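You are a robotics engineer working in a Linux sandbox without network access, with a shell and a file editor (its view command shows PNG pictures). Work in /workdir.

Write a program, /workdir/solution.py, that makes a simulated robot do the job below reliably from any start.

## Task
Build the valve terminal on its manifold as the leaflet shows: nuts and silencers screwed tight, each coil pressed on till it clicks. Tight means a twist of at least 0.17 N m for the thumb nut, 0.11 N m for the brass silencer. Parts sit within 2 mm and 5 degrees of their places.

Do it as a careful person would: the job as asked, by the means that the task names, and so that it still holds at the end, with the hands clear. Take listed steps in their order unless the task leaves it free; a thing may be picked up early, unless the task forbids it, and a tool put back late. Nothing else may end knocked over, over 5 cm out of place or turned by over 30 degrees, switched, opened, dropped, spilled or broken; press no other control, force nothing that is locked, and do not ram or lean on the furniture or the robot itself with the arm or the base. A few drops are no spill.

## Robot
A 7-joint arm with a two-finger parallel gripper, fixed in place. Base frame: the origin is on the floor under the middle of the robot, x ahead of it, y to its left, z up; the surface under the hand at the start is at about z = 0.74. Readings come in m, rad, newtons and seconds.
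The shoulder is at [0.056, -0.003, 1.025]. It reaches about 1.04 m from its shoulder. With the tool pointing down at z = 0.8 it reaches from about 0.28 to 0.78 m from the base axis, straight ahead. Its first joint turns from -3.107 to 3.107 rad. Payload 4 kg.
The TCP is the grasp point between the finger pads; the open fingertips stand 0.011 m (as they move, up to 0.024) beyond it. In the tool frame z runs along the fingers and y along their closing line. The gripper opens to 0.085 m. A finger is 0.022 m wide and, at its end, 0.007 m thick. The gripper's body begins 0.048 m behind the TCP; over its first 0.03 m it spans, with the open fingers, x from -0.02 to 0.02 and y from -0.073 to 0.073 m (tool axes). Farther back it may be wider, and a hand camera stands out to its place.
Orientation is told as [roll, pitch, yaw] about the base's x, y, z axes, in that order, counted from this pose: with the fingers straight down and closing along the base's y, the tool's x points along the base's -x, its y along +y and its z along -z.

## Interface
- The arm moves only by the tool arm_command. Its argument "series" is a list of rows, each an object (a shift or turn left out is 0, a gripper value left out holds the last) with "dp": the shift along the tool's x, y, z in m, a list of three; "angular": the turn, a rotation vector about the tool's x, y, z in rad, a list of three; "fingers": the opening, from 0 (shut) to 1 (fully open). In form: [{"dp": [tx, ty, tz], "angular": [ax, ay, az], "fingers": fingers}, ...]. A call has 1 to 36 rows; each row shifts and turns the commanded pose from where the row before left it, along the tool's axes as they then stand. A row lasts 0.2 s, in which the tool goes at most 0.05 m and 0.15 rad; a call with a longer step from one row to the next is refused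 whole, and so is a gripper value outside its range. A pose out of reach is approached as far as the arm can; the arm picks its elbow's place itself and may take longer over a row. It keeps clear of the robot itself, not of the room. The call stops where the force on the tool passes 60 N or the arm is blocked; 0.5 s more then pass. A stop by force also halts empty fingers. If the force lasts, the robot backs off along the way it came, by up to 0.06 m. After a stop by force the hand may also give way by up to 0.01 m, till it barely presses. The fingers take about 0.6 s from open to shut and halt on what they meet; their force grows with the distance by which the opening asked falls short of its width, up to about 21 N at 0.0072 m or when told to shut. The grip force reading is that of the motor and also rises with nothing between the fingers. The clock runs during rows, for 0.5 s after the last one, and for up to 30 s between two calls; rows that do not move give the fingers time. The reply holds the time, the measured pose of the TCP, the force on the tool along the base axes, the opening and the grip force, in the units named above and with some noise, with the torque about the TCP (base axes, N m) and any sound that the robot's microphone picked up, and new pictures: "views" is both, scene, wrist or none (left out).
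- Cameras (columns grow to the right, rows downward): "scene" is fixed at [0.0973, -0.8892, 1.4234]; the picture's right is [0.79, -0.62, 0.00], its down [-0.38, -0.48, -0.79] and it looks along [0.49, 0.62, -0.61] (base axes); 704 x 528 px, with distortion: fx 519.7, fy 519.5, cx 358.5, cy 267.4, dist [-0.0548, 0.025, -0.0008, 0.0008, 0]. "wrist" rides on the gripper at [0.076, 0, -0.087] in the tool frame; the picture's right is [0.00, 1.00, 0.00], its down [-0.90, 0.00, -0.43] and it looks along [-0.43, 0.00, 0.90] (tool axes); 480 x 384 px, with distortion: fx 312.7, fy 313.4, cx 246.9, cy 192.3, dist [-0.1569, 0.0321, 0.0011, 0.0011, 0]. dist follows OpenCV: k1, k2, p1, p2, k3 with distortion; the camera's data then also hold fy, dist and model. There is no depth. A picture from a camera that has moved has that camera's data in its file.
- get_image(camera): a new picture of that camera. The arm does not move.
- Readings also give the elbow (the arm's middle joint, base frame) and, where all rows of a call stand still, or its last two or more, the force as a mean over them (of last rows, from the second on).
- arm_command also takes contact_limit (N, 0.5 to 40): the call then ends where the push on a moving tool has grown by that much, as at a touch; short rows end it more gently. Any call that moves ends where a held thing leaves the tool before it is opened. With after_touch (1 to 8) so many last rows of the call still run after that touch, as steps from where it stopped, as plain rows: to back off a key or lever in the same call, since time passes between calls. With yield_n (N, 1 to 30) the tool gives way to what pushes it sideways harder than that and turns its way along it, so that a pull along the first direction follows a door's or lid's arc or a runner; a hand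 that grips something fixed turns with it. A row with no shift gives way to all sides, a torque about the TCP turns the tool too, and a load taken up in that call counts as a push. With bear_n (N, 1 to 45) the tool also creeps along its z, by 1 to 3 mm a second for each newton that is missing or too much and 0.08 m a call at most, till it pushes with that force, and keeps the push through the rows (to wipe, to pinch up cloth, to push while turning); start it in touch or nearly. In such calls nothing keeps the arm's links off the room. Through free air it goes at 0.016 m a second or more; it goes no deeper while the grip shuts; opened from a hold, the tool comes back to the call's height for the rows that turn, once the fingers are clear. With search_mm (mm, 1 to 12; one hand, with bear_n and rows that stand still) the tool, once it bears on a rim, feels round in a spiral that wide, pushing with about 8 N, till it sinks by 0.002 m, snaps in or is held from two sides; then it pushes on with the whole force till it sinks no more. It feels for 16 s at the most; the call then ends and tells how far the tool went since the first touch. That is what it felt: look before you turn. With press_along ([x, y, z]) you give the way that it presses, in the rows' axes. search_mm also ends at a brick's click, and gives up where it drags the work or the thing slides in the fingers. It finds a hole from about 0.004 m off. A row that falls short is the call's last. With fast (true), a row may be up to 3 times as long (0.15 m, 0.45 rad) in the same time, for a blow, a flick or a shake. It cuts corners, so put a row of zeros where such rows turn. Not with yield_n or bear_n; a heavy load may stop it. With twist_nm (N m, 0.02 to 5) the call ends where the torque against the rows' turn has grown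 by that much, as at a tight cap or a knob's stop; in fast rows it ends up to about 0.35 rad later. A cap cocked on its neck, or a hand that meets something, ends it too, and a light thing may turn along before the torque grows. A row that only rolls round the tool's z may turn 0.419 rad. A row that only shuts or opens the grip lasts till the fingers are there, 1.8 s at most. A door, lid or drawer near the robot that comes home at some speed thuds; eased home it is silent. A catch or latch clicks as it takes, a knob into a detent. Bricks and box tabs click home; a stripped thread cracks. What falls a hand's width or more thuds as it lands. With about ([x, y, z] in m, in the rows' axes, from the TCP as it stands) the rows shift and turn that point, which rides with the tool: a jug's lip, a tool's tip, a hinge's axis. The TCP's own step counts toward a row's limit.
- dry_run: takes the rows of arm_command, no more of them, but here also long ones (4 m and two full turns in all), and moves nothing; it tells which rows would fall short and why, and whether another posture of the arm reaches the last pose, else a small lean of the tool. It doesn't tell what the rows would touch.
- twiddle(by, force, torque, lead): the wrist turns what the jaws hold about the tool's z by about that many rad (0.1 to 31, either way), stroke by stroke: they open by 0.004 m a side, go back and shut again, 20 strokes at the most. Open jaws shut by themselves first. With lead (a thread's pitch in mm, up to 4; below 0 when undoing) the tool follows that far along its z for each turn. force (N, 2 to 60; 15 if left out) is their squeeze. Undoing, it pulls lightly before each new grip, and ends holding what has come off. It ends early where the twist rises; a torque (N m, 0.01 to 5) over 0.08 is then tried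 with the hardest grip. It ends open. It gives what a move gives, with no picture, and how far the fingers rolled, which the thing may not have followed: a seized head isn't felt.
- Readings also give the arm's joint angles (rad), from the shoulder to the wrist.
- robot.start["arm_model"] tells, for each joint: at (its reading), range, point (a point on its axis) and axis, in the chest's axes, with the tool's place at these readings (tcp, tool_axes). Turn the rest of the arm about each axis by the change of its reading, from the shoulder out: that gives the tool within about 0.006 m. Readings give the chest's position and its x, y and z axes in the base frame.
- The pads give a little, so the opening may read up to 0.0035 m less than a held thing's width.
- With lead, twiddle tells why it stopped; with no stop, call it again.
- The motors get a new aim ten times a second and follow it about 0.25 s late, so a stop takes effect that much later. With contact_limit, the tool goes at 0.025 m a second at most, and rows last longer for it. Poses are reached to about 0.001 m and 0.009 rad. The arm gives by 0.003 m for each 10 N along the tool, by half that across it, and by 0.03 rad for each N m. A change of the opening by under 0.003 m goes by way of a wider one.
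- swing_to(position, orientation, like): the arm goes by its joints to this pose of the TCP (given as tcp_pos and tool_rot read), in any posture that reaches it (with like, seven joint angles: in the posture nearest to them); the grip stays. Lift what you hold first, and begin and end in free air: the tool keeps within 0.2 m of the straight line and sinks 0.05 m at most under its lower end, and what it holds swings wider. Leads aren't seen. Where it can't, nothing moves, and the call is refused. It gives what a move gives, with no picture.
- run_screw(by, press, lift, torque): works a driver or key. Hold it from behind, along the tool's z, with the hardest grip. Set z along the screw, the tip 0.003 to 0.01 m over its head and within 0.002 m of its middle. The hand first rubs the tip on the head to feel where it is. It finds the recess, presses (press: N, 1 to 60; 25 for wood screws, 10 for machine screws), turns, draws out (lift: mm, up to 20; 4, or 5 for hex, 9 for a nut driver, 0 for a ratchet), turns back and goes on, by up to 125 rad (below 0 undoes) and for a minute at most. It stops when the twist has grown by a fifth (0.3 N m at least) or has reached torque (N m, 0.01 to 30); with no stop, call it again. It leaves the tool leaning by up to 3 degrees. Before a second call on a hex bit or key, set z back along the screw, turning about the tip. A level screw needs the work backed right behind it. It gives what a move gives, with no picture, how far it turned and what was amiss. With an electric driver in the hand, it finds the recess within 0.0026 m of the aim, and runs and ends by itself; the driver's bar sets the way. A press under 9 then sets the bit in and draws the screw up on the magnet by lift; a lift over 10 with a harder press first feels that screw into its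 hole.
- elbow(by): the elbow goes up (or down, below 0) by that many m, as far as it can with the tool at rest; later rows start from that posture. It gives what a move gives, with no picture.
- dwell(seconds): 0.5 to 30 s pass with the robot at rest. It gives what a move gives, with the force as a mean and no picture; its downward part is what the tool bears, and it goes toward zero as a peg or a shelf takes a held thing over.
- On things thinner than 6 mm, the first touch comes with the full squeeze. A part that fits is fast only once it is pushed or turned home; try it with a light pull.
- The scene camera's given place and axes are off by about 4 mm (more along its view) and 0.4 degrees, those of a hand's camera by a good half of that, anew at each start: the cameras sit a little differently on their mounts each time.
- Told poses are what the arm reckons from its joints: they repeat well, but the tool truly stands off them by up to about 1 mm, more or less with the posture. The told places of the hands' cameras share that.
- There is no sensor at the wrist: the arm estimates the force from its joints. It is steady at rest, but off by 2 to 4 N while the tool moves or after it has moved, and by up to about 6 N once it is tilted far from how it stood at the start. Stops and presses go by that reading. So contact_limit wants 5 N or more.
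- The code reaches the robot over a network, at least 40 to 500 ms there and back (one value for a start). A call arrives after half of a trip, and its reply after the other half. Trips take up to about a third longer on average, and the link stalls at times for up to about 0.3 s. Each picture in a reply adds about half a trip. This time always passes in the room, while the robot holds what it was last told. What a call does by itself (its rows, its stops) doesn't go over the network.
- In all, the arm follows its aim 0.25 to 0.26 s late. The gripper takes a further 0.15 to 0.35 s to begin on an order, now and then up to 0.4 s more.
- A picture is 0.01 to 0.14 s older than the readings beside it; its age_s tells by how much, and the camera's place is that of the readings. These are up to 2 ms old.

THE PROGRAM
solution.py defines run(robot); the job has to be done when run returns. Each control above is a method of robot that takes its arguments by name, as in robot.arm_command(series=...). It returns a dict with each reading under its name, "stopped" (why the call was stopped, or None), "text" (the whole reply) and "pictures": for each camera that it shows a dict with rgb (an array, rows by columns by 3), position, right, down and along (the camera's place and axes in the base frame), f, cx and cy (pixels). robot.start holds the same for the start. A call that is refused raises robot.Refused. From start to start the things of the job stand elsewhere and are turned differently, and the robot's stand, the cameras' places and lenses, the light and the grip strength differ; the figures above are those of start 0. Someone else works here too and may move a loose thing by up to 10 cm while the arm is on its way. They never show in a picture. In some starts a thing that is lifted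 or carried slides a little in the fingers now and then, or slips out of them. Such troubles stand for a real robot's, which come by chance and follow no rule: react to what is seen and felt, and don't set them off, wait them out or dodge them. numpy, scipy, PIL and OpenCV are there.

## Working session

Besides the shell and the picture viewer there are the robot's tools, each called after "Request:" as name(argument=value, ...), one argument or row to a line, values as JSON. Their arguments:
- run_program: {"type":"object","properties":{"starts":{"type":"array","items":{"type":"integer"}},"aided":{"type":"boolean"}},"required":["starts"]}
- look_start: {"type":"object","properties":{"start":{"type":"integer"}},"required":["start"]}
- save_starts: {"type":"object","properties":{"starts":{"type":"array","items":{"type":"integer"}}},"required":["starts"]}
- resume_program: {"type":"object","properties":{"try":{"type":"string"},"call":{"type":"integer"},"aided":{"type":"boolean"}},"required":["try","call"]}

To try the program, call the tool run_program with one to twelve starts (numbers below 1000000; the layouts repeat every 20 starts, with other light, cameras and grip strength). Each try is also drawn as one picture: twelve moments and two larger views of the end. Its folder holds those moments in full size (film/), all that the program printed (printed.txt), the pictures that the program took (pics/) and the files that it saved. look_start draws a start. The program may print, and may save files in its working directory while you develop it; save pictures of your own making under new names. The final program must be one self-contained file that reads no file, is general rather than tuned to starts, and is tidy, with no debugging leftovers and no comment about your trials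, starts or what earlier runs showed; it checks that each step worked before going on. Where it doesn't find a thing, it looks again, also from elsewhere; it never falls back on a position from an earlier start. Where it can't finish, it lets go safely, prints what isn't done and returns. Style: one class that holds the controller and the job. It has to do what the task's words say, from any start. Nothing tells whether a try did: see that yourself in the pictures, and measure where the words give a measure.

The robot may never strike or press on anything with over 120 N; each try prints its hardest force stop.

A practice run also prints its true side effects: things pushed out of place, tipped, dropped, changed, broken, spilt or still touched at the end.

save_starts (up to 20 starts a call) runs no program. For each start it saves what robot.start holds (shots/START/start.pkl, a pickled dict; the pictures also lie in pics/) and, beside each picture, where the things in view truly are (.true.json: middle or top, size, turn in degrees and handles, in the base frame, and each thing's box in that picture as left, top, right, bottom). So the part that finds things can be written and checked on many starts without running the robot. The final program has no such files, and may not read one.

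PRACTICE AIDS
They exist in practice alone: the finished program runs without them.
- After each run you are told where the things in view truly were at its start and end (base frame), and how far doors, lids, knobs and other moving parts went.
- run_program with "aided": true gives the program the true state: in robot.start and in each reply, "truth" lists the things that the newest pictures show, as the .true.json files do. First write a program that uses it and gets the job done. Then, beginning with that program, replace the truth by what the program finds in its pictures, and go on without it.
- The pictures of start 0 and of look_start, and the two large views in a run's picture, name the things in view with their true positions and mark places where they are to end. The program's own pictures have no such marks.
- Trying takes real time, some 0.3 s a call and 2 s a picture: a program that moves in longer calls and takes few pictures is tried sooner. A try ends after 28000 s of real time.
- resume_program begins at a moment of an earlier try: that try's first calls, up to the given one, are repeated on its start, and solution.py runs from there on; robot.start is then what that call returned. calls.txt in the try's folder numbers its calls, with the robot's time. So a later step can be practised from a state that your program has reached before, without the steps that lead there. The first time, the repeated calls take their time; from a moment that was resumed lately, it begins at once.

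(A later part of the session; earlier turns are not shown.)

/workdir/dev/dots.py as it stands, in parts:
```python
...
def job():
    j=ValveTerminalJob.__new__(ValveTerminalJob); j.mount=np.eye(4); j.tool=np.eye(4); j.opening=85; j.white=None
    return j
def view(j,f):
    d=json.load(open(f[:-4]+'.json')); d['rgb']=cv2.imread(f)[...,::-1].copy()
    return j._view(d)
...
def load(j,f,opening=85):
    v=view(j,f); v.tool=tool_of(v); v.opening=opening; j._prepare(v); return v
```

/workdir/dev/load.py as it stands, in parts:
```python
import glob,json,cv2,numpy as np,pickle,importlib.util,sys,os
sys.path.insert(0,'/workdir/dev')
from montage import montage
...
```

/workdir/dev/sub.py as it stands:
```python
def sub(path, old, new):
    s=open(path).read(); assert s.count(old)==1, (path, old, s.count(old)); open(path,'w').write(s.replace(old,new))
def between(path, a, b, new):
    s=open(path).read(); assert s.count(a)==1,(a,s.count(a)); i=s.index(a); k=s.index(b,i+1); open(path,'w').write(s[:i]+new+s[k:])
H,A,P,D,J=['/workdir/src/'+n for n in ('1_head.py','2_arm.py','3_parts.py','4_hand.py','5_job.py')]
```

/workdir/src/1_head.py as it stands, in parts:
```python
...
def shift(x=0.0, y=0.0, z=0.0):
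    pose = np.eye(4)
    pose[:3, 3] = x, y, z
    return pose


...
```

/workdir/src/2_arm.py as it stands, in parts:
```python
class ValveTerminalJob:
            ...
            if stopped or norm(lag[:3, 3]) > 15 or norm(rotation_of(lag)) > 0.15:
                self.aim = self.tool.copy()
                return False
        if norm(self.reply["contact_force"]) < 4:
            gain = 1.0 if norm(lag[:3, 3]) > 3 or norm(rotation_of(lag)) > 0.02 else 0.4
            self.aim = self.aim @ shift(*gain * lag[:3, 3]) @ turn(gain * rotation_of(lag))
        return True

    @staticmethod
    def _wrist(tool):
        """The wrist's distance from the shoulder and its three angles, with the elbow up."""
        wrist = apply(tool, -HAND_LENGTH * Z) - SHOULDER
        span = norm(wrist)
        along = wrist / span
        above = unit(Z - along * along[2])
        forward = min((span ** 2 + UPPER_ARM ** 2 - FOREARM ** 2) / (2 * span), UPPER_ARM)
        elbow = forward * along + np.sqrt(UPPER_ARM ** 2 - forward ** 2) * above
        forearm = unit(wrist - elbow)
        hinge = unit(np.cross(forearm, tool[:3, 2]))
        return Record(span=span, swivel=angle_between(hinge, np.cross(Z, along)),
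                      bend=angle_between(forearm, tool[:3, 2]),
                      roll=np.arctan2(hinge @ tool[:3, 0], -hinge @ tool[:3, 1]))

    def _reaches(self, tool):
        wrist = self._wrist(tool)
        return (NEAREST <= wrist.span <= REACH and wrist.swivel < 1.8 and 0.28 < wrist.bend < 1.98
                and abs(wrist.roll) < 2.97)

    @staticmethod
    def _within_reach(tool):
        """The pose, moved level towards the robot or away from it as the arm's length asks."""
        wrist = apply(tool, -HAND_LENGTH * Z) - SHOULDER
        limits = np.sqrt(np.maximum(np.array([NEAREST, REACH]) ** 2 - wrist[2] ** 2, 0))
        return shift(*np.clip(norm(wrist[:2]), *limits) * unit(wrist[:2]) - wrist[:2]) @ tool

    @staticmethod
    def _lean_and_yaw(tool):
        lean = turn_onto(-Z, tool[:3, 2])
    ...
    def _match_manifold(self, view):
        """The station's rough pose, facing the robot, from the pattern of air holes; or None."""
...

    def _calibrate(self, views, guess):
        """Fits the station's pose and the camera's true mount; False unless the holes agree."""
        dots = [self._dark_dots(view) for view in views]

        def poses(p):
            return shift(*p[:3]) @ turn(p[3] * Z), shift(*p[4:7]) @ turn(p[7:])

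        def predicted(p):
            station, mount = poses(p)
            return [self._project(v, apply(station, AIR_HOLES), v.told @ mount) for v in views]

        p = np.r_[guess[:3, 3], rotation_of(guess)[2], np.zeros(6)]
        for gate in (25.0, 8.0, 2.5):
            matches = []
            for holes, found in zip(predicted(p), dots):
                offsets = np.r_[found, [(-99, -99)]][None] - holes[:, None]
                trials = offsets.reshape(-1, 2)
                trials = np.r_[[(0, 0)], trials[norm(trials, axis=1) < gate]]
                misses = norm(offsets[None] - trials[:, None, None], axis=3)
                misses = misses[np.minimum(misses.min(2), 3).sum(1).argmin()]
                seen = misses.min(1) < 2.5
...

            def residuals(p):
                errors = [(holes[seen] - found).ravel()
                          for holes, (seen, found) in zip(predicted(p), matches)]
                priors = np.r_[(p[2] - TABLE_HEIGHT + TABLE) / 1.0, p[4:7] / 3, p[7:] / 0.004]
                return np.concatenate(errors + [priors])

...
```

View /tmp/m.png

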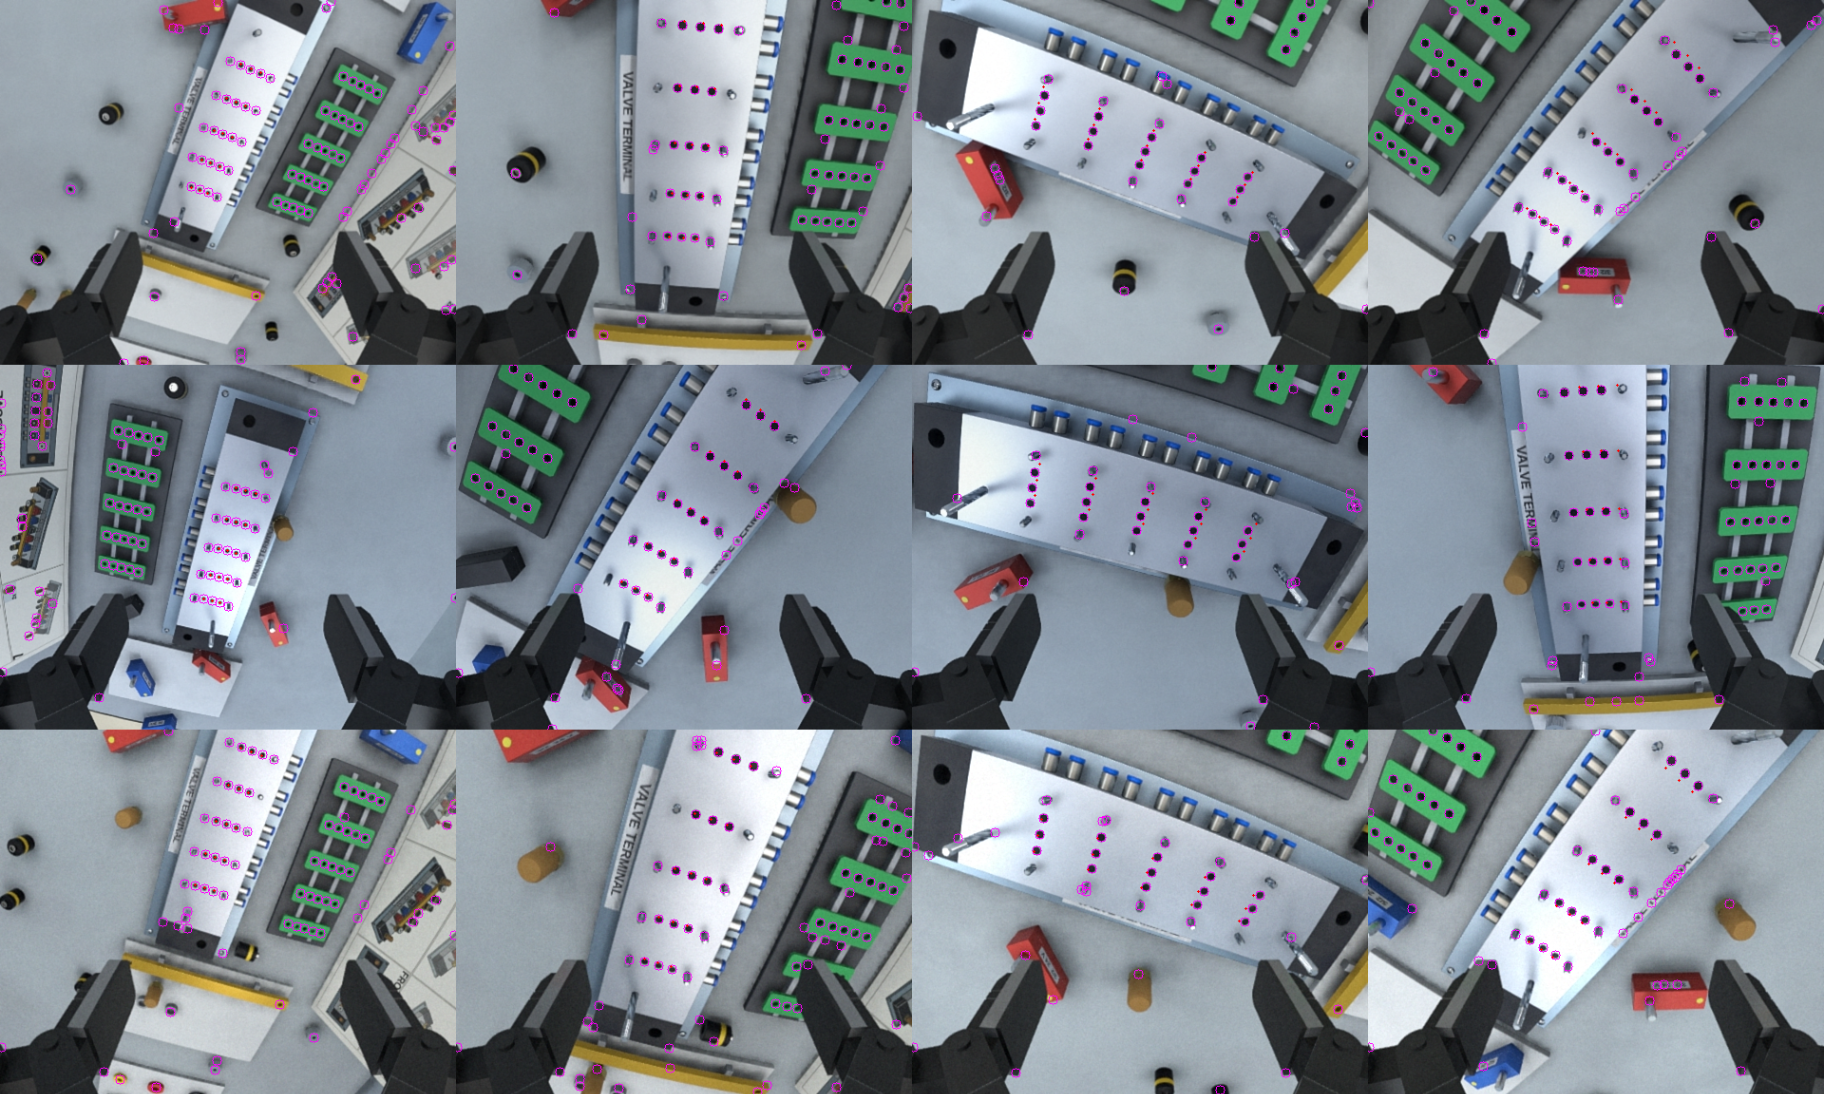

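```bash
cd /workdir; export OMP_NUM_THREADS=1 OPENBLAS_NUM_THREADS=1; cat > /tmp/e.py <<'E'
import sys; sys.path.insert(0,'/workdir/dev')
from sub import *
between(A,"        for gate in (25.0, 8.0, 2.5):","            def residuals(p):",'''        for gate in (30.0, 8.0, 2.5):
            matches = [self._pair_up(*pair, gate) for pair in zip(predicted(p), dots)]

''')
sub(A,'''    def _calibrate(self, views, guess):''','''    @staticmethod
    def _pair_up(holes, dots, gate):
        """Which of the expected holes show, and their dots, once the pattern is laid best on them.

        It may be shifted by `gate` pixels, and then be turned and scaled a little.
        """
        dots = np.r_[dots, [(-99, -99)]]
        found, pattern = dots @ (1, 1j), np.vander(holes @ (1, 1j), 2)
        offsets, trials = (found - pattern[:, :1]).ravel(), []
        for offset in np.r_[0, offsets[np.abs(offsets) < gate]]:
            misses = np.abs(pattern[:, :1] + offset - found)
            for tolerance in (5.0, 2.5):
                near = misses.min(1) < tolerance
                if near.sum() > 5:
                    fit = np.linalg.lstsq(pattern[near], found[misses.argmin(1)[near]], None)[0]
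                    misses = np.abs((pattern @ fit)[:, None] - found)
            trials.append(misses)
        misses = min(trials, key=lambda misses: np.minimum(misses.min(1), 1.5).sum())
        seen = misses.min(1) < 2.5
        return seen, dots[misses.argmin(1)[seen]]

    def _calibrate(self, views, guess):''')
E
python3 /tmp/e.py; cat > /tmp/t2.py <<'E'
import sys; sys.path.insert(0,'/workdir/dev')
from dots import *
import pickle,os,time
runs=sorted(glob.glob('/workdir/runs/02[23589]_*'))
n=0; t=time.time()
for run in runs:
    if run.endswith('028_start136'): continue
    j=job(); fs=sorted(glob.glob(f'{run}/pics/*_wrist.png'))[1:5]; got=[]
    for blur,dx in ((0.8,0),(0,11),(0,0)):
        V=[view(j,f) for f in fs]
        if blur:
            for v in V: v.rgb=cv2.GaussianBlur(v.rgb,(0,0),blur)
        j.mount=np.eye(4); g=j._match_manifold(V[0])
        ok=g is not None and j._calibrate(V,g@shift(dx)); got.append(ok); n+=ok
        if ok and os.path.exists(run+'/snaps.pkl'):
            d=pickle.load(open(run+'/snaps.pkl','rb')); e=np.abs(d['station']-j.station)[:3,3].max(); m=np.abs(d['mount']-j.mount)[:3,3].max()
            if max(e,m)>0.15: print(run[-12:],'diff',round(e,2),round(m,2))
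    if not all(got): print(run[-12:],got,g is not None)
print(n,3*len(runs)-3,time.time()-t)
E
timeout 400 python3 /tmp/t2.py; awk 'length>100' src/*.py
```

```text
/023_start72 diff 0.09 0.5
/023_start72 diff 0.09 0.5
/023_start72 diff 0.09 0.5
159 159 89.9588406085968
```

```bash
cd /workdir; cat src/[0-9]*.py > solution.py; python3 -c "import solution; print('ok')"; cp solution.py dev/clean_030.py; rm -rf dev/src_030; cp -r src dev/src_030
```

```text
ok
```

Request:
run_program(
  starts=[142,143,146,149,150,151,153,154,155,156,158,159],
)

```text
start 142: the program ran to its end; ended at 1434 s after 769 calls; force stops 0; side effects: none; picture: runs/030_start142/film.png
truly, at the start (base frame, m): seal plate middle [0.69, 0.222, 0.758], turned -92.0 degrees; seal plate middle [0.689, 0.179, 0.758], turned -92.0 degrees; seal plate middle [0.687, 0.136, 0.758], turned -92.0 degrees; seal plate middle [0.686, 0.093, 0.758], turned -92.0 degrees; seal plate middle [0.685, 0.05, 0.758], turned -92.0 degrees; blue valve middle [0.369, 0.383, 0.763], turned 143.0 degrees; red valve middle [0.712, 0.297, 0.763], turned 97.0 degrees; blanking block middle [0.505, 0.265, 0.761], turned 0.0 degrees; blue valve middle [0.437, 0.251, 0.763], turned 176.0 degrees; red valve middle [0.545, 0.532, 0.771], turned 67.0 degrees; clamp bar middle [0.595, -0.062, 0.762], turned 0.0 degrees; thumb nut middle [0.423, -0.131, 0.749], turned -4.0 degrees; thumb nut middle [0.728, -0.022, 0.749], turned 136.0 degrees; solenoid coil middle [0.385, -0.078, 0.753], turned -150.0 degrees; solenoid coil middle [0.474, -0.182, 0.761], turned 7.0 degrees; solenoid coil middle [0.616, 0.045, 0.761], turned -92.0 degrees
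truly, at the end (base frame, m): seal plate middle [0.56, 0.236, 0.776], turned -90.0 degrees; seal plate middle [0.56, 0.198, 0.776], turned -90.0 degrees; seal plate middle [0.56, 0.16, 0.776], turned -90.0 degrees; seal plate middle [0.56, 0.122, 0.776], turned -90.0 degrees; seal plate middle [0.56, 0.084, 0.776], turned -90.0 degrees; blue valve middle [0.56, 0.122, 0.801], turned -90.0 degrees; red valve middle [0.56, 0.198, 0.801], turned -90.0 degrees; blanking block middle [0.56, 0.16, 0.791], turned 90.0 degrees; blue valve middle [0.56, 0.236, 0.801], turned -90.0 degrees; red valve middle [0.56, 0.084, 0.801], turned -90.0 degrees; clamp bar middle [0.55, 0.16, 0.808], turned 90.0 degrees; thumb nut middle [0.55, 0.27, 0.82], turned -85.0 degrees; thumb nut middle [0.55, 0.05, 0.822], turned -32.0 degrees; solenoid coil middle [0.579, 0.198, 0.818], turned -70.0 degrees; solenoid coil middle [0.579, 0.122, 0.818], turned 36.0 degrees; solenoid coil middle [0.579, 0.236, 0.817], turned -95.0 degrees
The valve terminal is built.

start 143: the program ran to its end; ended at 1763 s after 818 calls; force stops 0; side effects: none; picture: runs/030_start143/film.png
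truly, at the start (base frame, m): seal plate middle [0.695, 0.324, 0.758], turned -90.0 degrees; seal plate middle [0.696, 0.281, 0.758], turned -90.0 degrees; seal plate middle [0.696, 0.238, 0.758], turned -90.0 degrees; seal plate middle [0.696, 0.195, 0.758], turned -90.0 degrees; seal plate middle [0.697, 0.152, 0.758], turned -90.0 degrees; blue valve middle [0.686, 0.591, 0.763], turned -98.0 degrees; red valve middle [0.39, 0.387, 0.763], turned 157.0 degrees; blanking block middle [0.546, 0.46, 0.761], turned -171.0 degrees; blue valve middle [0.536, 0.541, 0.771], turned -165.0 degrees; red valve middle [0.438, 0.225, 0.763], turned 154.0 degrees; clamp bar middle [0.595, -0.012, 0.762], turned 0.0 degrees; thumb nut middle [0.716, -0.189, 0.752], turned -178.0 degrees; thumb nut middle [0.391, -0.114, 0.749], turned -58.0 degrees; solenoid coil middle [0.457, -0.197, 0.753], turned 0.0 degrees; solenoid coil middle [0.803, -0.125, 0.753], turned 10.0 degrees; solenoid coil middle [0.568, 0.019, 0.756], turned -47.0 degrees
truly, at the end (base frame, m): seal plate middle [0.56, 0.134, 0.776], turned 90.0 degrees; seal plate middle [0.56, 0.248, 0.776], turned -90.0 degrees; seal plate middle [0.56, 0.21, 0.776], turned -90.0 degrees; seal plate middle [0.56, 0.172, 0.776], turned -90.0 degrees; blue valve middle [0.56, 0.173, 0.801], turned -90.0 degrees; red valve middle [0.56, 0.135, 0.801], turned -90.0 degrees; blanking block middle [0.56, 0.21, 0.791], turned -90.0 degrees; blue valve middle [0.56, 0.286, 0.801], turned -90.0 degrees; red valve middle [0.56, 0.248, 0.801], turned -90.0 degrees; clamp bar middle [0.549, 0.21, 0.808], turned 90.0 degrees; thumb nut middle [0.55, 0.32, 0.82], turned -128.0 degrees; thumb nut middle [0.55, 0.1, 0.821],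 turned -136.0 degrees; solenoid coil middle [0.579, 0.249, 0.817], turned 84.0 degrees; solenoid coil middle [0.579, 0.173, 0.818], turned 156.0 degrees; solenoid coil middle [0.579, 0.135, 0.818], turned -21.0 degrees; solenoid coil middle [0.579, 0.286, 0.817], turned 3.0 degrees
The valve terminal is built.

start 146: the program ran to its end; ended at 1470 s after 816 calls; force stops 0; side effects: none; picture: runs/030_start146/film.png
truly, at the start (base frame, m): seal plate middle [0.683, 0.296, 0.758], turned -90.0 degrees; seal plate middle [0.683, 0.253, 0.758], turned -90.0 degrees; seal plate middle [0.683, 0.21, 0.758], turned -90.0 degrees; seal plate middle [0.683, 0.167, 0.758], turned -90.0 degrees; seal plate middle [0.683, 0.124, 0.758], turned -90.0 degrees; blue valve middle [0.486, 0.164, 0.768], turned -147.0 degrees; red valve middle [0.54, 0.586, 0.768], turned -30.0 degrees; blanking block middle [0.688, 0.573, 0.758], turned 17.0 degrees; blue valve middle [0.484, 0.451, 0.768], turned 134.0 degrees; red valve middle [0.426, 0.224, 0.763], turned -19.0 degrees; clamp bar middle [0.605, -0.004, 0.762], turned 1.0 degrees; thumb nut middle [0.505, 0.099, 0.757], turned 85.0 degrees; thumb nut middle [0.37, 0.212, 0.749], turned -99.0 degrees; solenoid coil middle [0.396, 0.086, 0.753], turned 24.0 degrees; solenoid coil middle [0.613, -0.048, 0.761], turned -61.0 degrees; solenoid coil middle [0.751, -0.046, 0.751], turned -87.0 degrees
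truly, at the end (base frame, m): seal plate middle [0.56, 0.248, 0.776], turned -90.0 degrees; seal plate middle [0.56, 0.21, 0.776], turned -90.0 degrees; seal plate middle [0.56, 0.172, 0.776], turned -90.0 degrees; seal plate middle [0.56, 0.134, 0.776], turned -90.0 degrees; blue valve middle [0.56, 0.286, 0.801], turned -90.0 degrees; red valve middle [0.56, 0.135, 0.801], turned -90.0 degrees; blanking block middle [0.56, 0.21, 0.791], turned -90.0 degrees; blue valve middle [0.56, 0.172, 0.801], turned -90.0 degrees; red valve middle [0.56, 0.248, 0.801], turned -90.0 degrees; clamp bar middle [0.549, 0.211, 0.808], turned 90.0 degrees; thumb nut middle [0.55, 0.1, 0.821], turned -25.0 degrees; thumb nut middle [0.55, 0.32, 0.82], turned -26.0 degrees; solenoid coil middle [0.579, 0.135, 0.818], turned -56.0 degrees; brass silencer middle [0.578, 0.358, 0.788], turned 104.0 degrees; brass silencer middle [0.578, 0.062, 0.788], turned 78.0 degrees; fittings board middle [0.606, -0.072, 0.749], turned -89.0 degrees
The valve terminal is built.

start 149: the program ran to its end; ended at 1378 s after 774 calls; force stops 0; side effects: none; picture: runs/030_start149/film.png
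truly, at the start (base frame, m): seal plate middle [0.55, -0.486, 0.758], turned -134.0 degrees; seal plate middle [0.52, -0.517, 0.758], turned -134.0 degrees; seal plate middle [0.49, -0.548, 0.758], turned -134.0 degrees; seal plate middle [0.46, -0.578, 0.758], turned -134.0 degrees; seal plate middle [0.43, -0.609, 0.758], turned -134.0 degrees; blue valve middle [0.593, -0.118, 0.763], turned 115.0 degrees; red valve middle [0.634, -0.437, 0.763], turned -10.0 degrees; blanking block middle [0.767, -0.447, 0.753], turned 15.0 degrees; blue valve middle [0.723, -0.191, 0.763], turned -99.0 degrees; red valve middle [0.547, -0.256, 0.771], turned 140.0 degrees; clamp bar middle [0.271, -0.641, 0.762], turned -45.0 degrees; thumb nut middle [0.026, -0.563, 0.749], turned 51.0 degrees; thumb nut middle [0.118, -0.766, 0.749], turned -132.0 degrees; solenoid coil middle [-0.039, -0.636, 0.753], turned 106.0 degrees; solenoid coil middle [0.232, -0.798, 0.761], turned 20.0 degrees; solenoid coil middle [0.288, -0.398, 0.753], turned -15.0 degrees
truly, at the end (base frame, m): seal plate middle [0.457, -0.406, 0.776], turned -135.0 degrees; seal plate middle [0.43, -0.433, 0.776], turned -135.0 degrees; seal plate middle [0.376, -0.487, 0.776], turned -135.0 degrees; seal plate middle [0.403, -0.46, 0.776], turned -135.0 degrees; seal plate middle [0.349, -0.514, 0.776], turned -135.0 degrees; blue valve middle [0.457, -0.406, 0.801], turned -135.0 degrees; red valve middle [0.43, -0.433, 0.801], turned -135.0 degrees; blanking block middle [0.403, -0.46, 0.791], turned -135.0 degrees; blue valve middle [0.376, -0.487, 0.801], turned -135.0 degrees; red valve middle [0.35, -0.513, 0.801], turned -135.0 degrees; clamp bar middle [0.396, -0.453, 0.808], turned -135.0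 degrees; thumb nut middle [0.318, -0.53, 0.82], turned -55.0 degrees; thumb nut middle [0.474, -0.375, 0.821], turned -76.0 degrees; solenoid coil middle [0.39, -0.5, 0.817], turned 152.0 degrees; solenoid coil middle [0.363, -0.527, 0.817], turned -177.0 degrees; solenoid coil middle [0.471, -0.42, 0.818], turned -4.0 degrees
The solenoid coil slipped out of the fingers; looking for it.
The valve terminal is built.

start 150: the program ran to its end; ended at 1501 s after 715 calls; force stops 0; side effects: none; picture: runs/030_start150/film.png
truly, at the start (base frame, m): seal plate middle [0.683, 0.196, 0.758], turned -90.0 degrees; seal plate middle [0.683, 0.153, 0.758], turned -90.0 degrees; seal plate middle [0.683, 0.11, 0.758], turned -90.0 degrees; seal plate middle [0.683, 0.067, 0.758], turned -90.0 degrees; seal plate middle [0.683, 0.024, 0.758], turned -90.0 degrees; blue valve middle [0.534, 0.494, 0.769], turned -144.0 degrees; red valve middle [0.695, 0.272, 0.763], turned 157.0 degrees; blanking block middle [0.573, 0.342, 0.761], turned -7.0 degrees; blue valve middle [0.431, 0.053, 0.763], turned -56.0 degrees; red valve middle [0.496, 0.306, 0.771], turned -128.0 degrees; clamp bar middle [0.595, -0.112, 0.762], turned 0.0 degrees; thumb nut middle [0.701, -0.065, 0.749], turned -82.0 degrees; thumb nut middle [0.445, -0.322, 0.749], turned -28.0 degrees; solenoid coil middle [0.506, 0.084, 0.761], turned 178.0 degrees; solenoid coil middle [0.776, -0.23, 0.753], turned 160.0 degrees; solenoid coil middle [0.362, 0.042, 0.753], turned -55.0 degrees
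truly, at the end (base frame, m): seal plate middle [0.56, 0.186, 0.776], turned -90.0 degrees; seal plate middle [0.56, 0.148, 0.776], turned -90.0 degrees; seal plate middle [0.56, 0.11, 0.776], turned -90.0 degrees; seal plate middle [0.56, 0.072, 0.776], turned -90.0 degrees; seal plate middle [0.56, 0.035, 0.776], turned -90.0 degrees; blue valve middle [0.56, 0.073, 0.801], turned -90.0 degrees; red valve middle [0.56, 0.035, 0.801], turned -90.0 degrees; blanking block middle [0.56, 0.11, 0.791], turned 90.0 degrees; blue valve middle [0.56, 0.186, 0.801], turned -90.0 degrees; red valve middle [0.56, 0.148, 0.801], turned -90.0 degrees; clamp bar middle [0.549, 0.11, 0.808], turned 90.0 degrees; thumb nut middle [0.55, 0.0, 0.821], turned -113.0 degrees; thumb nut middle [0.55, 0.22, 0.82], turned 110.0 degrees; solenoid coil middle [0.579, 0.186, 0.817], turned -173.0 degrees; solenoid coil middle [0.579, 0.034, 0.818], turned 20.0 degrees; solenoid coil middle [0.579, 0.148, 0.817], turned -4.0 degrees
The valve terminal is built.

start 151: the program ran to its end; ended at 1687 s after 835 calls; force stops 0; side effects: none; picture: runs/030_start151/film.png
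truly, at the start (base frame, m): seal plate middle [0.68, 0.275, 0.758], turned -86.0 degrees; seal plate middle [0.683, 0.232, 0.758], turned -86.0 degrees; seal plate middle [0.686, 0.189, 0.758], turned -86.0 degrees; seal plate middle [0.689, 0.146, 0.758], turned -86.0 degrees; seal plate middle [0.692, 0.103, 0.758], turned -86.0 degrees; blue valve middle [0.615, 0.609, 0.768], turned -67.0 degrees; red valve middle [0.697, 0.377, 0.763], turned 180.0 degrees; blanking block middle [0.455, 0.279, 0.753], turned 108.0 degrees; blue valve middle [0.482, 0.397, 0.768], turned -114.0 degrees; red valve middle [0.816, 0.452, 0.763], turned 5.0 degrees; clamp bar middle [0.615, -0.006, 0.762], turned 0.0 degrees; thumb nut middle [0.476, -0.151, 0.752], turned 92.0 degrees; thumb nut middle [0.405, 0.185, 0.749], turned 133.0 degrees; solenoid coil middle [0.476, 0.231, 0.751], turned 71.0 degrees; solenoid coil middle [0.488, 0.154, 0.751], turned -90.0 degrees; solenoid coil middle [0.47, -0.058, 0.751], turned 90.0 degrees
truly, at the end (base frame, m): seal plate middle [0.56, 0.286, 0.776], turned -90.0 degrees; seal plate middle [0.56, 0.248, 0.776], turned -90.0 degrees; seal plate middle [0.56, 0.21, 0.776], turned -90.0 degrees; seal plate middle [0.56, 0.172, 0.776], turned -90.0 degrees; seal plate middle [0.56, 0.134, 0.776], turned -90.0 degrees; blue valve middle [0.56, 0.172, 0.801], turned -90.0 degrees; red valve middle [0.56, 0.248, 0.801], turned -90.0 degrees; blanking block middle [0.56, 0.21, 0.791], turned 90.0 degrees; blue valve middle [0.56, 0.286, 0.801], turned -90.0 degrees; red valve middle [0.56, 0.134, 0.801], turned -90.0 degrees; clamp bar middle [0.549, 0.21, 0.808], turned 90.0 degrees; thumb nut middle [0.55, 0.32, 0.82], turned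 -80.0 degrees; thumb nut middle [0.55, 0.1, 0.821], turned -5.0 degrees; solenoid coil middle [0.579, 0.248, 0.817], turned 161.0 degrees; solenoid coil middle [0.579, 0.172, 0.818], turned -64.0 degrees; solenoid coil middle [0.579, 0.134, 0.818], turned -170.0 degrees
The valve terminal is built.

start 153: the program ran to its end; ended at 1362 s after 704 calls; force stops 0; side effects: none; picture: runs/030_start153/film.png
truly, at the start (base frame, m): seal plate middle [0.733, 0.196, 0.758], turned -90.0 degrees; seal plate middle [0.733, 0.153, 0.758], turned -90.0 degrees; seal plate middle [0.733, 0.11, 0.758], turned -90.0 degrees; seal plate middle [0.733, 0.067, 0.758], turned -90.0 degrees; seal plate middle [0.733, 0.024, 0.758], turned -90.0 degrees; blue valve middle [0.593, 0.328, 0.771], turned 100.0 degrees; red valve middle [0.441, 0.092, 0.763], turned -41.0 degrees; blanking block middle [0.825, 0.361, 0.753], turned 108.0 degrees; blue valve middle [0.46, 0.223, 0.763], turned -97.0 degrees; red valve middle [0.591, 0.424, 0.771], turned 23.0 degrees; clamp bar middle [0.645, -0.112, 0.762], turned 0.0 degrees; thumb nut middle [0.576, -0.309, 0.749], turned -164.0 degrees; thumb nut middle [0.685, -0.309, 0.749], turned -63.0 degrees; solenoid coil middle [0.411, -0.189, 0.753], turned 114.0 degrees; solenoid coil middle [0.554, 0.059, 0.761], turned 146.0 degrees; solenoid coil middle [0.651, -0.15, 0.761], turned -13.0 degrees
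truly, at the end (base frame, m): seal plate middle [0.61, 0.186, 0.776], turned -90.0 degrees; seal plate middle [0.61, 0.148, 0.776], turned -90.0 degrees; seal plate middle [0.61, 0.11, 0.776], turned -90.0 degrees; seal plate middle [0.61, 0.034, 0.776], turned -90.0 degrees; seal plate middle [0.61, 0.073, 0.776], turned -90.0 degrees; blue valve middle [0.61, 0.186, 0.801], turned -90.0 degrees; red valve middle [0.61, 0.148, 0.801], turned -90.0 degrees; blanking block middle [0.61, 0.111, 0.791], turned -90.0 degrees; blue valve middle [0.61, 0.072, 0.801], turned -90.0 degrees; red valve middle [0.61, 0.034, 0.801], turned -90.0 degrees; clamp bar middle [0.599, 0.111, 0.807], turned 90.0 degrees; thumb nut middle [0.6, 0.0, 0.821], turned -133.0 degrees; thumb nut middle [0.6, 0.22, 0.82], turned 64.0 degrees; solenoid coil middle [0.629, 0.034, 0.817], turned -161.0 degrees; solenoid coil middle [0.629, 0.186, 0.817], turned 140.0 degrees; solenoid coil middle [0.629, 0.148, 0.817], turned 56.0 degrees
The valve terminal is built.

start 154: the program ran to its end; ended at 1575 s after 783 calls; force stops 0; side effects: none; picture: runs/030_start154/film.png
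truly, at the start (base frame, m): seal plate middle [0.745, 0.256, 0.758], turned -94.0 degrees; seal plate middle [0.742, 0.213, 0.758], turned -94.0 degrees; seal plate middle [0.739, 0.17, 0.758], turned -94.0 degrees; seal plate middle [0.736, 0.127, 0.758], turned -94.0 degrees; seal plate middle [0.733, 0.084, 0.758], turned -94.0 degrees; blue valve middle [0.634, 0.508, 0.771], turned 0.0 degrees; red valve middle [0.46, 0.315, 0.763], turned -73.0 degrees; blanking block middle [0.767, 0.516, 0.761], turned -27.0 degrees; blue valve middle [0.488, 0.184, 0.763], turned 155.0 degrees; red valve middle [0.351, 0.364, 0.763], turned 36.0 degrees; clamp bar middle [0.645, -0.062, 0.762], turned 0.0 degrees; thumb nut middle [0.896, -0.095, 0.749], turned -13.0 degrees; thumb nut middle [0.447, 0.094, 0.749], turned -39.0 degrees; solenoid coil middle [0.53, 0.086, 0.751], turned -87.0 degrees; solenoid coil middle [0.898, -0.161, 0.753], turned -8.0 degrees; solenoid coil middle [0.442, -0.009, 0.753], turned -31.0 degrees
truly, at the end (base frame, m): seal plate middle [0.61, 0.084, 0.776], turned 90.0 degrees; seal plate middle [0.61, 0.236, 0.776], turned 90.0 degrees; seal plate middle [0.61, 0.198, 0.776], turned -90.0 degrees; seal plate middle [0.61, 0.16, 0.776], turned -90.0 degrees; seal plate middle [0.61, 0.122, 0.776], turned -90.0 degrees; blue valve middle [0.61, 0.122, 0.801], turned -90.0 degrees; red valve middle [0.61, 0.198, 0.801], turned -90.0 degrees; blanking block middle [0.61, 0.16, 0.791], turned -90.0 degrees; blue valve middle [0.61, 0.236, 0.801], turned -90.0 degrees; red valve middle [0.61, 0.084, 0.801], turned -90.0 degrees; clamp bar middle [0.6, 0.159, 0.808], turned 90.0 degrees; thumb nut middle [0.6, 0.27, 0.821], turned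 -22.0 degrees; thumb nut middle [0.6, 0.05, 0.821], turned -175.0 degrees; solenoid coil middle [0.629, 0.084, 0.818], turned -19.0 degrees; solenoid coil middle [0.629, 0.122, 0.818], turned 101.0 degrees; solenoid coil middle [0.629, 0.236, 0.818], turned -25.0 degrees
The valve terminal is built.

start 155: the program ran to its end; ended at 1544 s after 798 calls; force stops 0; side effects: none; picture: runs/030_start155/film.png
truly, at the start (base frame, m): seal plate middle [0.681, 0.185, 0.758], turned -86.0 degrees; seal plate middle [0.683, 0.142, 0.758], turned -86.0 degrees; seal plate middle [0.686, 0.099, 0.758], turned -86.0 degrees; seal plate middle [0.689, 0.056, 0.758], turned -86.0 degrees; seal plate middle [0.692, 0.013, 0.758], turned -86.0 degrees; blue valve middle [0.794, 0.435, 0.763], turned 83.0 degrees; red valve middle [0.398, 0.472, 0.763], turned -121.0 degrees; blanking block middle [0.628, 0.428, 0.761], turned 14.0 degrees; blue valve middle [0.708, 0.338, 0.768], turned 129.0 degrees; red valve middle [0.395, 0.271, 0.763], turned 131.0 degrees; clamp bar middle [0.595, -0.112, 0.762], turned 0.0 degrees; thumb nut middle [0.576, -0.255, 0.757], turned -168.0 degrees; thumb nut middle [0.78, -0.232, 0.749], turned 72.0 degrees; solenoid coil middle [0.51, -0.003, 0.761], turned 85.0 degrees; solenoid coil middle [0.407, -0.024, 0.753], turned -100.0 degrees; solenoid coil middle [0.765, -0.165, 0.753], turned -9.0 degrees
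truly, at the end (base frame, m): seal plate middle [0.56, 0.186, 0.776], turned -91.0 degrees; seal plate middle [0.56, 0.148, 0.776], turned -90.0 degrees; seal plate middle [0.56, 0.11, 0.776], turned -90.0 degrees; seal plate middle [0.56, 0.072, 0.776], turned -90.0 degrees; seal plate middle [0.56, 0.034, 0.776], turned -90.0 degrees; blue valve middle [0.56, 0.073, 0.801], turned -90.0 degrees; red valve middle [0.56, 0.035, 0.801], turned -90.0 degrees; blanking block middle [0.56, 0.11, 0.791], turned 90.0 degrees; blue valve middle [0.56, 0.186, 0.801], turned -90.0 degrees; red valve middle [0.56, 0.148, 0.801], turned -90.0 degrees; clamp bar middle [0.549, 0.111, 0.808], turned 90.0 degrees; thumb nut middle [0.55, 0.0, 0.821], turned 91.0 degrees; thumb nut middle [0.55, 0.22, 0.82], turned -84.0 degrees; solenoid coil middle [0.579, 0.186, 0.817], turned 84.0 degrees; solenoid coil middle [0.579, 0.148, 0.817], turned -43.0 degrees; solenoid coil middle [0.579, 0.035, 0.818], turned -179.0 degrees
The valve terminal is built.

start 156: the program ran to its end; ended at 1687 s after 818 calls; force stops 0; side effects: none; picture: runs/030_start156/film.png
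truly, at the start (base frame, m): seal plate middle [0.679, 0.171, 0.758], turned -90.0 degrees; seal plate middle [0.679, 0.128, 0.758], turned -90.0 degrees; seal plate middle [0.679, 0.085, 0.758], turned -90.0 degrees; seal plate middle [0.679, 0.042, 0.758], turned -90.0 degrees; seal plate middle [0.679, -0.001, 0.758], turned -90.0 degrees; blue valve middle [0.526, 0.479, 0.771], turned -93.0 degrees; red valve middle [0.375, 0.088, 0.763], turned 16.0 degrees; blanking block middle [0.524, 0.419, 0.761], turned 168.0 degrees; blue valve middle [0.696, 0.288, 0.763], turned 115.0 degrees; red valve middle [0.46, 0.378, 0.771], turned -172.0 degrees; clamp bar middle [0.595, -0.112, 0.762], turned 0.0 degrees; thumb nut middle [0.764, -0.192, 0.749], turned -17.0 degrees; thumb nut middle [0.387, -0.258, 0.749], turned -46.0 degrees; solenoid coil middle [0.849, -0.16, 0.753], turned 40.0 degrees; solenoid coil middle [0.41, -0.187, 0.753], turned -41.0 degrees; solenoid coil middle [0.69, -0.064, 0.753], turned -173.0 degrees
truly, at the end (base frame, m): seal plate middle [0.56, 0.186, 0.776], turned -90.0 degrees; seal plate middle [0.56, 0.11, 0.776], turned -90.0 degrees; seal plate middle [0.56, 0.148, 0.776], turned -90.0 degrees; seal plate middle [0.56, 0.072, 0.776], turned -90.0 degrees; seal plate middle [0.56, 0.034, 0.776], turned -90.0 degrees; blue valve middle [0.56, 0.072, 0.801], turned -90.0 degrees; red valve middle [0.56, 0.148, 0.801], turned -90.0 degrees; blanking block middle [0.56, 0.11, 0.791], turned -90.0 degrees; blue valve middle [0.56, 0.186, 0.801], turned -90.0 degrees; red valve middle [0.56, 0.034, 0.801], turned -90.0 degrees; clamp bar middle [0.551, 0.11, 0.808], turned 90.0 degrees; thumb nut middle [0.55, 0.22, 0.821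], turned 103.0 degrees; thumb nut middle [0.55, 0.0, 0.82], turned -124.0 degrees; solenoid coil middle [0.579, 0.034, 0.817], turned -124.0 degrees; solenoid coil middle [0.579, 0.072, 0.817], turned 53.0 degrees; solenoid coil middle [0.579, 0.186, 0.818], turned -161.0 degrees
The thumb nut slipped out of the fingers; looking for it.
The brass silencer slipped out of the fingers; looking for it.
The valve terminal is built.

start 158: the program ran to its end; ended at 1489 s after 759 calls; force stops 0; side effects: none; picture: runs/030_start158/film.png
truly, at the start (base frame, m): seal plate middle [0.688, -0.093, 0.758], turned -92.0 degrees; seal plate middle [0.686, -0.136, 0.758], turned -92.0 degrees; seal plate middle [0.685, -0.179, 0.758], turned -92.0 degrees; seal plate middle [0.683, -0.222, 0.758], turned -92.0 degrees; seal plate middle [0.682, -0.265, 0.758], turned -92.0 degrees; blue valve middle [0.42, 0.017, 0.763], turned -146.0 degrees; red valve middle [0.522, 0.146, 0.771], turned -2.0 degrees; blanking block middle [0.541, 0.246, 0.753], turned 138.0 degrees; blue valve middle [0.71, 0.025, 0.763], turned -169.0 degrees; red valve middle [0.726, 0.174, 0.763], turned -45.0 degrees; clamp bar middle [0.595, -0.412, 0.762], turned 0.0 degrees; thumb nut middle [0.386, -0.39, 0.749], turned -152.0 degrees; thumb nut middle [0.414, -0.217, 0.749], turned -45.0 degrees; solenoid coil middle [0.51, -0.291, 0.761], turned 167.0 degrees; solenoid coil middle [0.685, -0.352, 0.753], turned -83.0 degrees; solenoid coil middle [0.611, -0.326, 0.761], turned 56.0 degrees
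truly, at the end (base frame, m): seal plate middle [0.56, -0.114, 0.776], turned -90.0 degrees; seal plate middle [0.56, -0.152, 0.776], turned -90.0 degrees; seal plate middle [0.56, -0.19, 0.776], turned -90.0 degrees; blue valve middle [0.56, -0.114, 0.801], turned -90.0 degrees; red valve middle [0.56, -0.152, 0.801], turned -90.0 degrees; blanking block middle [0.56, -0.19, 0.791], turned 90.0 degrees; blue valve middle [0.56, -0.228, 0.801], turned -90.0 degrees; red valve middle [0.56, -0.266, 0.801], turned -90.0 degrees; clamp bar middle [0.551, -0.19, 0.808], turned -90.0 degrees; thumb nut middle [0.55, -0.08, 0.821], turned -27.0 degrees; thumb nut middle [0.55, -0.3, 0.82], turned -137.0 degrees; solenoid coil middle [0.579, -0.114, 0.818], turned 166.0 degrees; solenoid coil middle [0.579, -0.228, 0.817], turned 179.0 degrees; solenoid coil middle [0.579, -0.266, 0.817], turned -5.0 degrees; solenoid coil middle [0.579, -0.152, 0.818], turned 121.0 degrees; brass silencer middle [0.578, -0.042, 0.788], turned 116.0 degrees
The valve terminal is built.

start 159: the program ran to its end; ended at 1621 s after 798 calls; force stops 0; side effects: none; picture: runs/030_start159/film.png
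truly, at the start (base frame, m): seal plate middle [0.688, 0.341, 0.758], turned -87.0 degrees; seal plate middle [0.69, 0.298, 0.758], turned -87.0 degrees; seal plate middle [0.692, 0.255, 0.758], turned -87.0 degrees; seal plate middle [0.694, 0.212, 0.758], turned -87.0 degrees; seal plate middle [0.696, 0.169, 0.758], turned -87.0 degrees; blue valve middle [0.519, 0.51, 0.771], turned 160.0 degrees; red valve middle [0.812, 0.538, 0.763], turned 13.0 degrees; blanking block middle [0.374, 0.539, 0.753], turned -2.0 degrees; blue valve middle [0.697, 0.405, 0.763], turned 88.0 degrees; red valve middle [0.442, 0.32, 0.763], turned -52.0 degrees; clamp bar middle [0.605, 0.046, 0.762], turned 0.0 degrees; thumb nut middle [0.802, -0.009, 0.749], turned -162.0 degrees; thumb nut middle [0.674, -0.14, 0.749], turned -91.0 degrees; solenoid coil middle [0.326, 0.157, 0.753], turned 29.0 degrees; solenoid coil middle [0.316, 0.077, 0.753], turned 14.0 degrees; solenoid coil middle [0.64, 0.107, 0.751], turned 83.0 degrees
truly, at the end (base frame, m): seal plate middle [0.56, 0.298, 0.776], turned -90.0 degrees; seal plate middle [0.56, 0.26, 0.776], turned -90.0 degrees; blue valve middle [0.56, 0.223, 0.801], turned -90.0 degrees; red valve middle [0.56, 0.185, 0.801], turned -90.0 degrees; blanking block middle [0.56, 0.261, 0.791], turned 90.0 degrees; blue valve middle [0.559, 0.336, 0.801], turned -89.0 degrees; red valve middle [0.56, 0.299, 0.801], turned -90.0 degrees; clamp bar middle [0.55, 0.261, 0.808], turned 90.0 degrees; thumb nut middle [0.55, 0.37, 0.821], turned -102.0 degrees; thumb nut middle [0.55, 0.15, 0.821], turned -152.0 degrees; solenoid coil middle [0.578, 0.337, 0.817], turned 1.0 degrees; solenoid coil middle [0.579, 0.222, 0.817],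 turned -12.0 degrees; solenoid coil middle [0.579, 0.185, 0.817], turned -6.0 degrees; solenoid coil middle [0.579, 0.299, 0.817], turned 10.0 degrees; brass silencer middle [0.578, 0.112, 0.788], turned 55.0 degrees; brass silencer middle [0.578, 0.408, 0.788], turned 155.0 degrees
The valve terminal is built.
```

```bash
cd /workdir; export OMP_NUM_THREADS=1; python3 - <<'E'
import cv2,glob,numpy as np
im=cv2.imread('runs/030_start142/film.png'); print(im.shape)
E
for r in runs/030_*; do echo -n "$(grep -c twiddle $r/calls.txt) "; done; cmp solution.py dev/clean_030.py && echo same
```

```text
(1000, 1280, 3)
6 5 5 5 5 5 5 5 5 5 5 5 same
```

View /workdir/runs/030_start156/film.png

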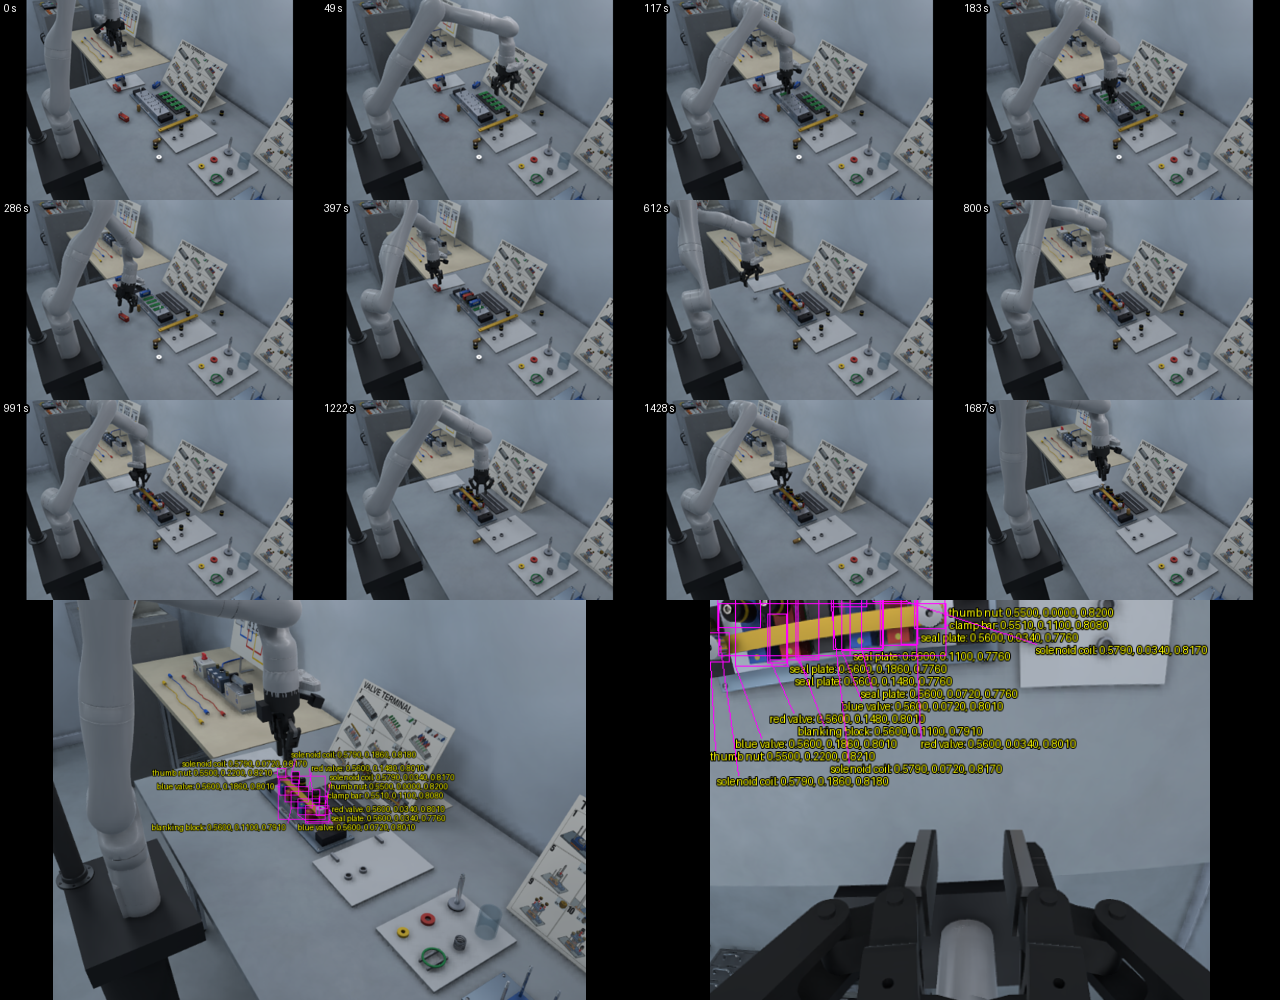

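```bash
cd /workdir; export OMP_NUM_THREADS=1; python3 - <<'E'
import cv2,glob,numpy as np
A=[];B=[]
for r in sorted(glob.glob('runs/030_*')):
    im=cv2.imread(sorted(glob.glob(r+'/film/*'))[-1]); h=cv2.cvtColor(im,cv2.COLOR_BGR2HSV)
    m=((h[...,0]>14)&(h[...,0]<30)&(h[...,1]>150)&(h[...,2]>80)).astype(np.uint8)
    n,l,s,c=cv2.connectedComponentsWithStats(cv2.dilate(m,None)); k=1+s[1:,4].argmax(); x,y=c[k]
    z=2.9; t=cv2.warpAffine(im,np.array([[z,0,225-z*x],[0,z,190-z*y]]),(450,380),flags=cv2.INTER_CUBIC)
    t=np.clip(t*(140/np.median(t)),0,255).astype(np.uint8)
    cv2.putText(t,r[-3:],(4,18),0,.6,(0,255,255),2); A.append(t)
    fs=sorted(glob.glob(r+'/pics/*_wrist.png'),key=lambda f:int(f.split('/')[-1].split('_')[0]))
    w=cv2.resize(cv2.imread(fs[-1]),(450,360)); cv2.putText(w,r[-3:],(4,18),0,.6,(0,255,255),2); B.append(w)
for name,T in (('endA',A),('endB',B)):
    cv2.imwrite(f'/tmp/{name}.png',np.vstack([np.hstack(T[i:i+4]) for i in range(0,12,4)]))
E
```

```text
(no output)
```

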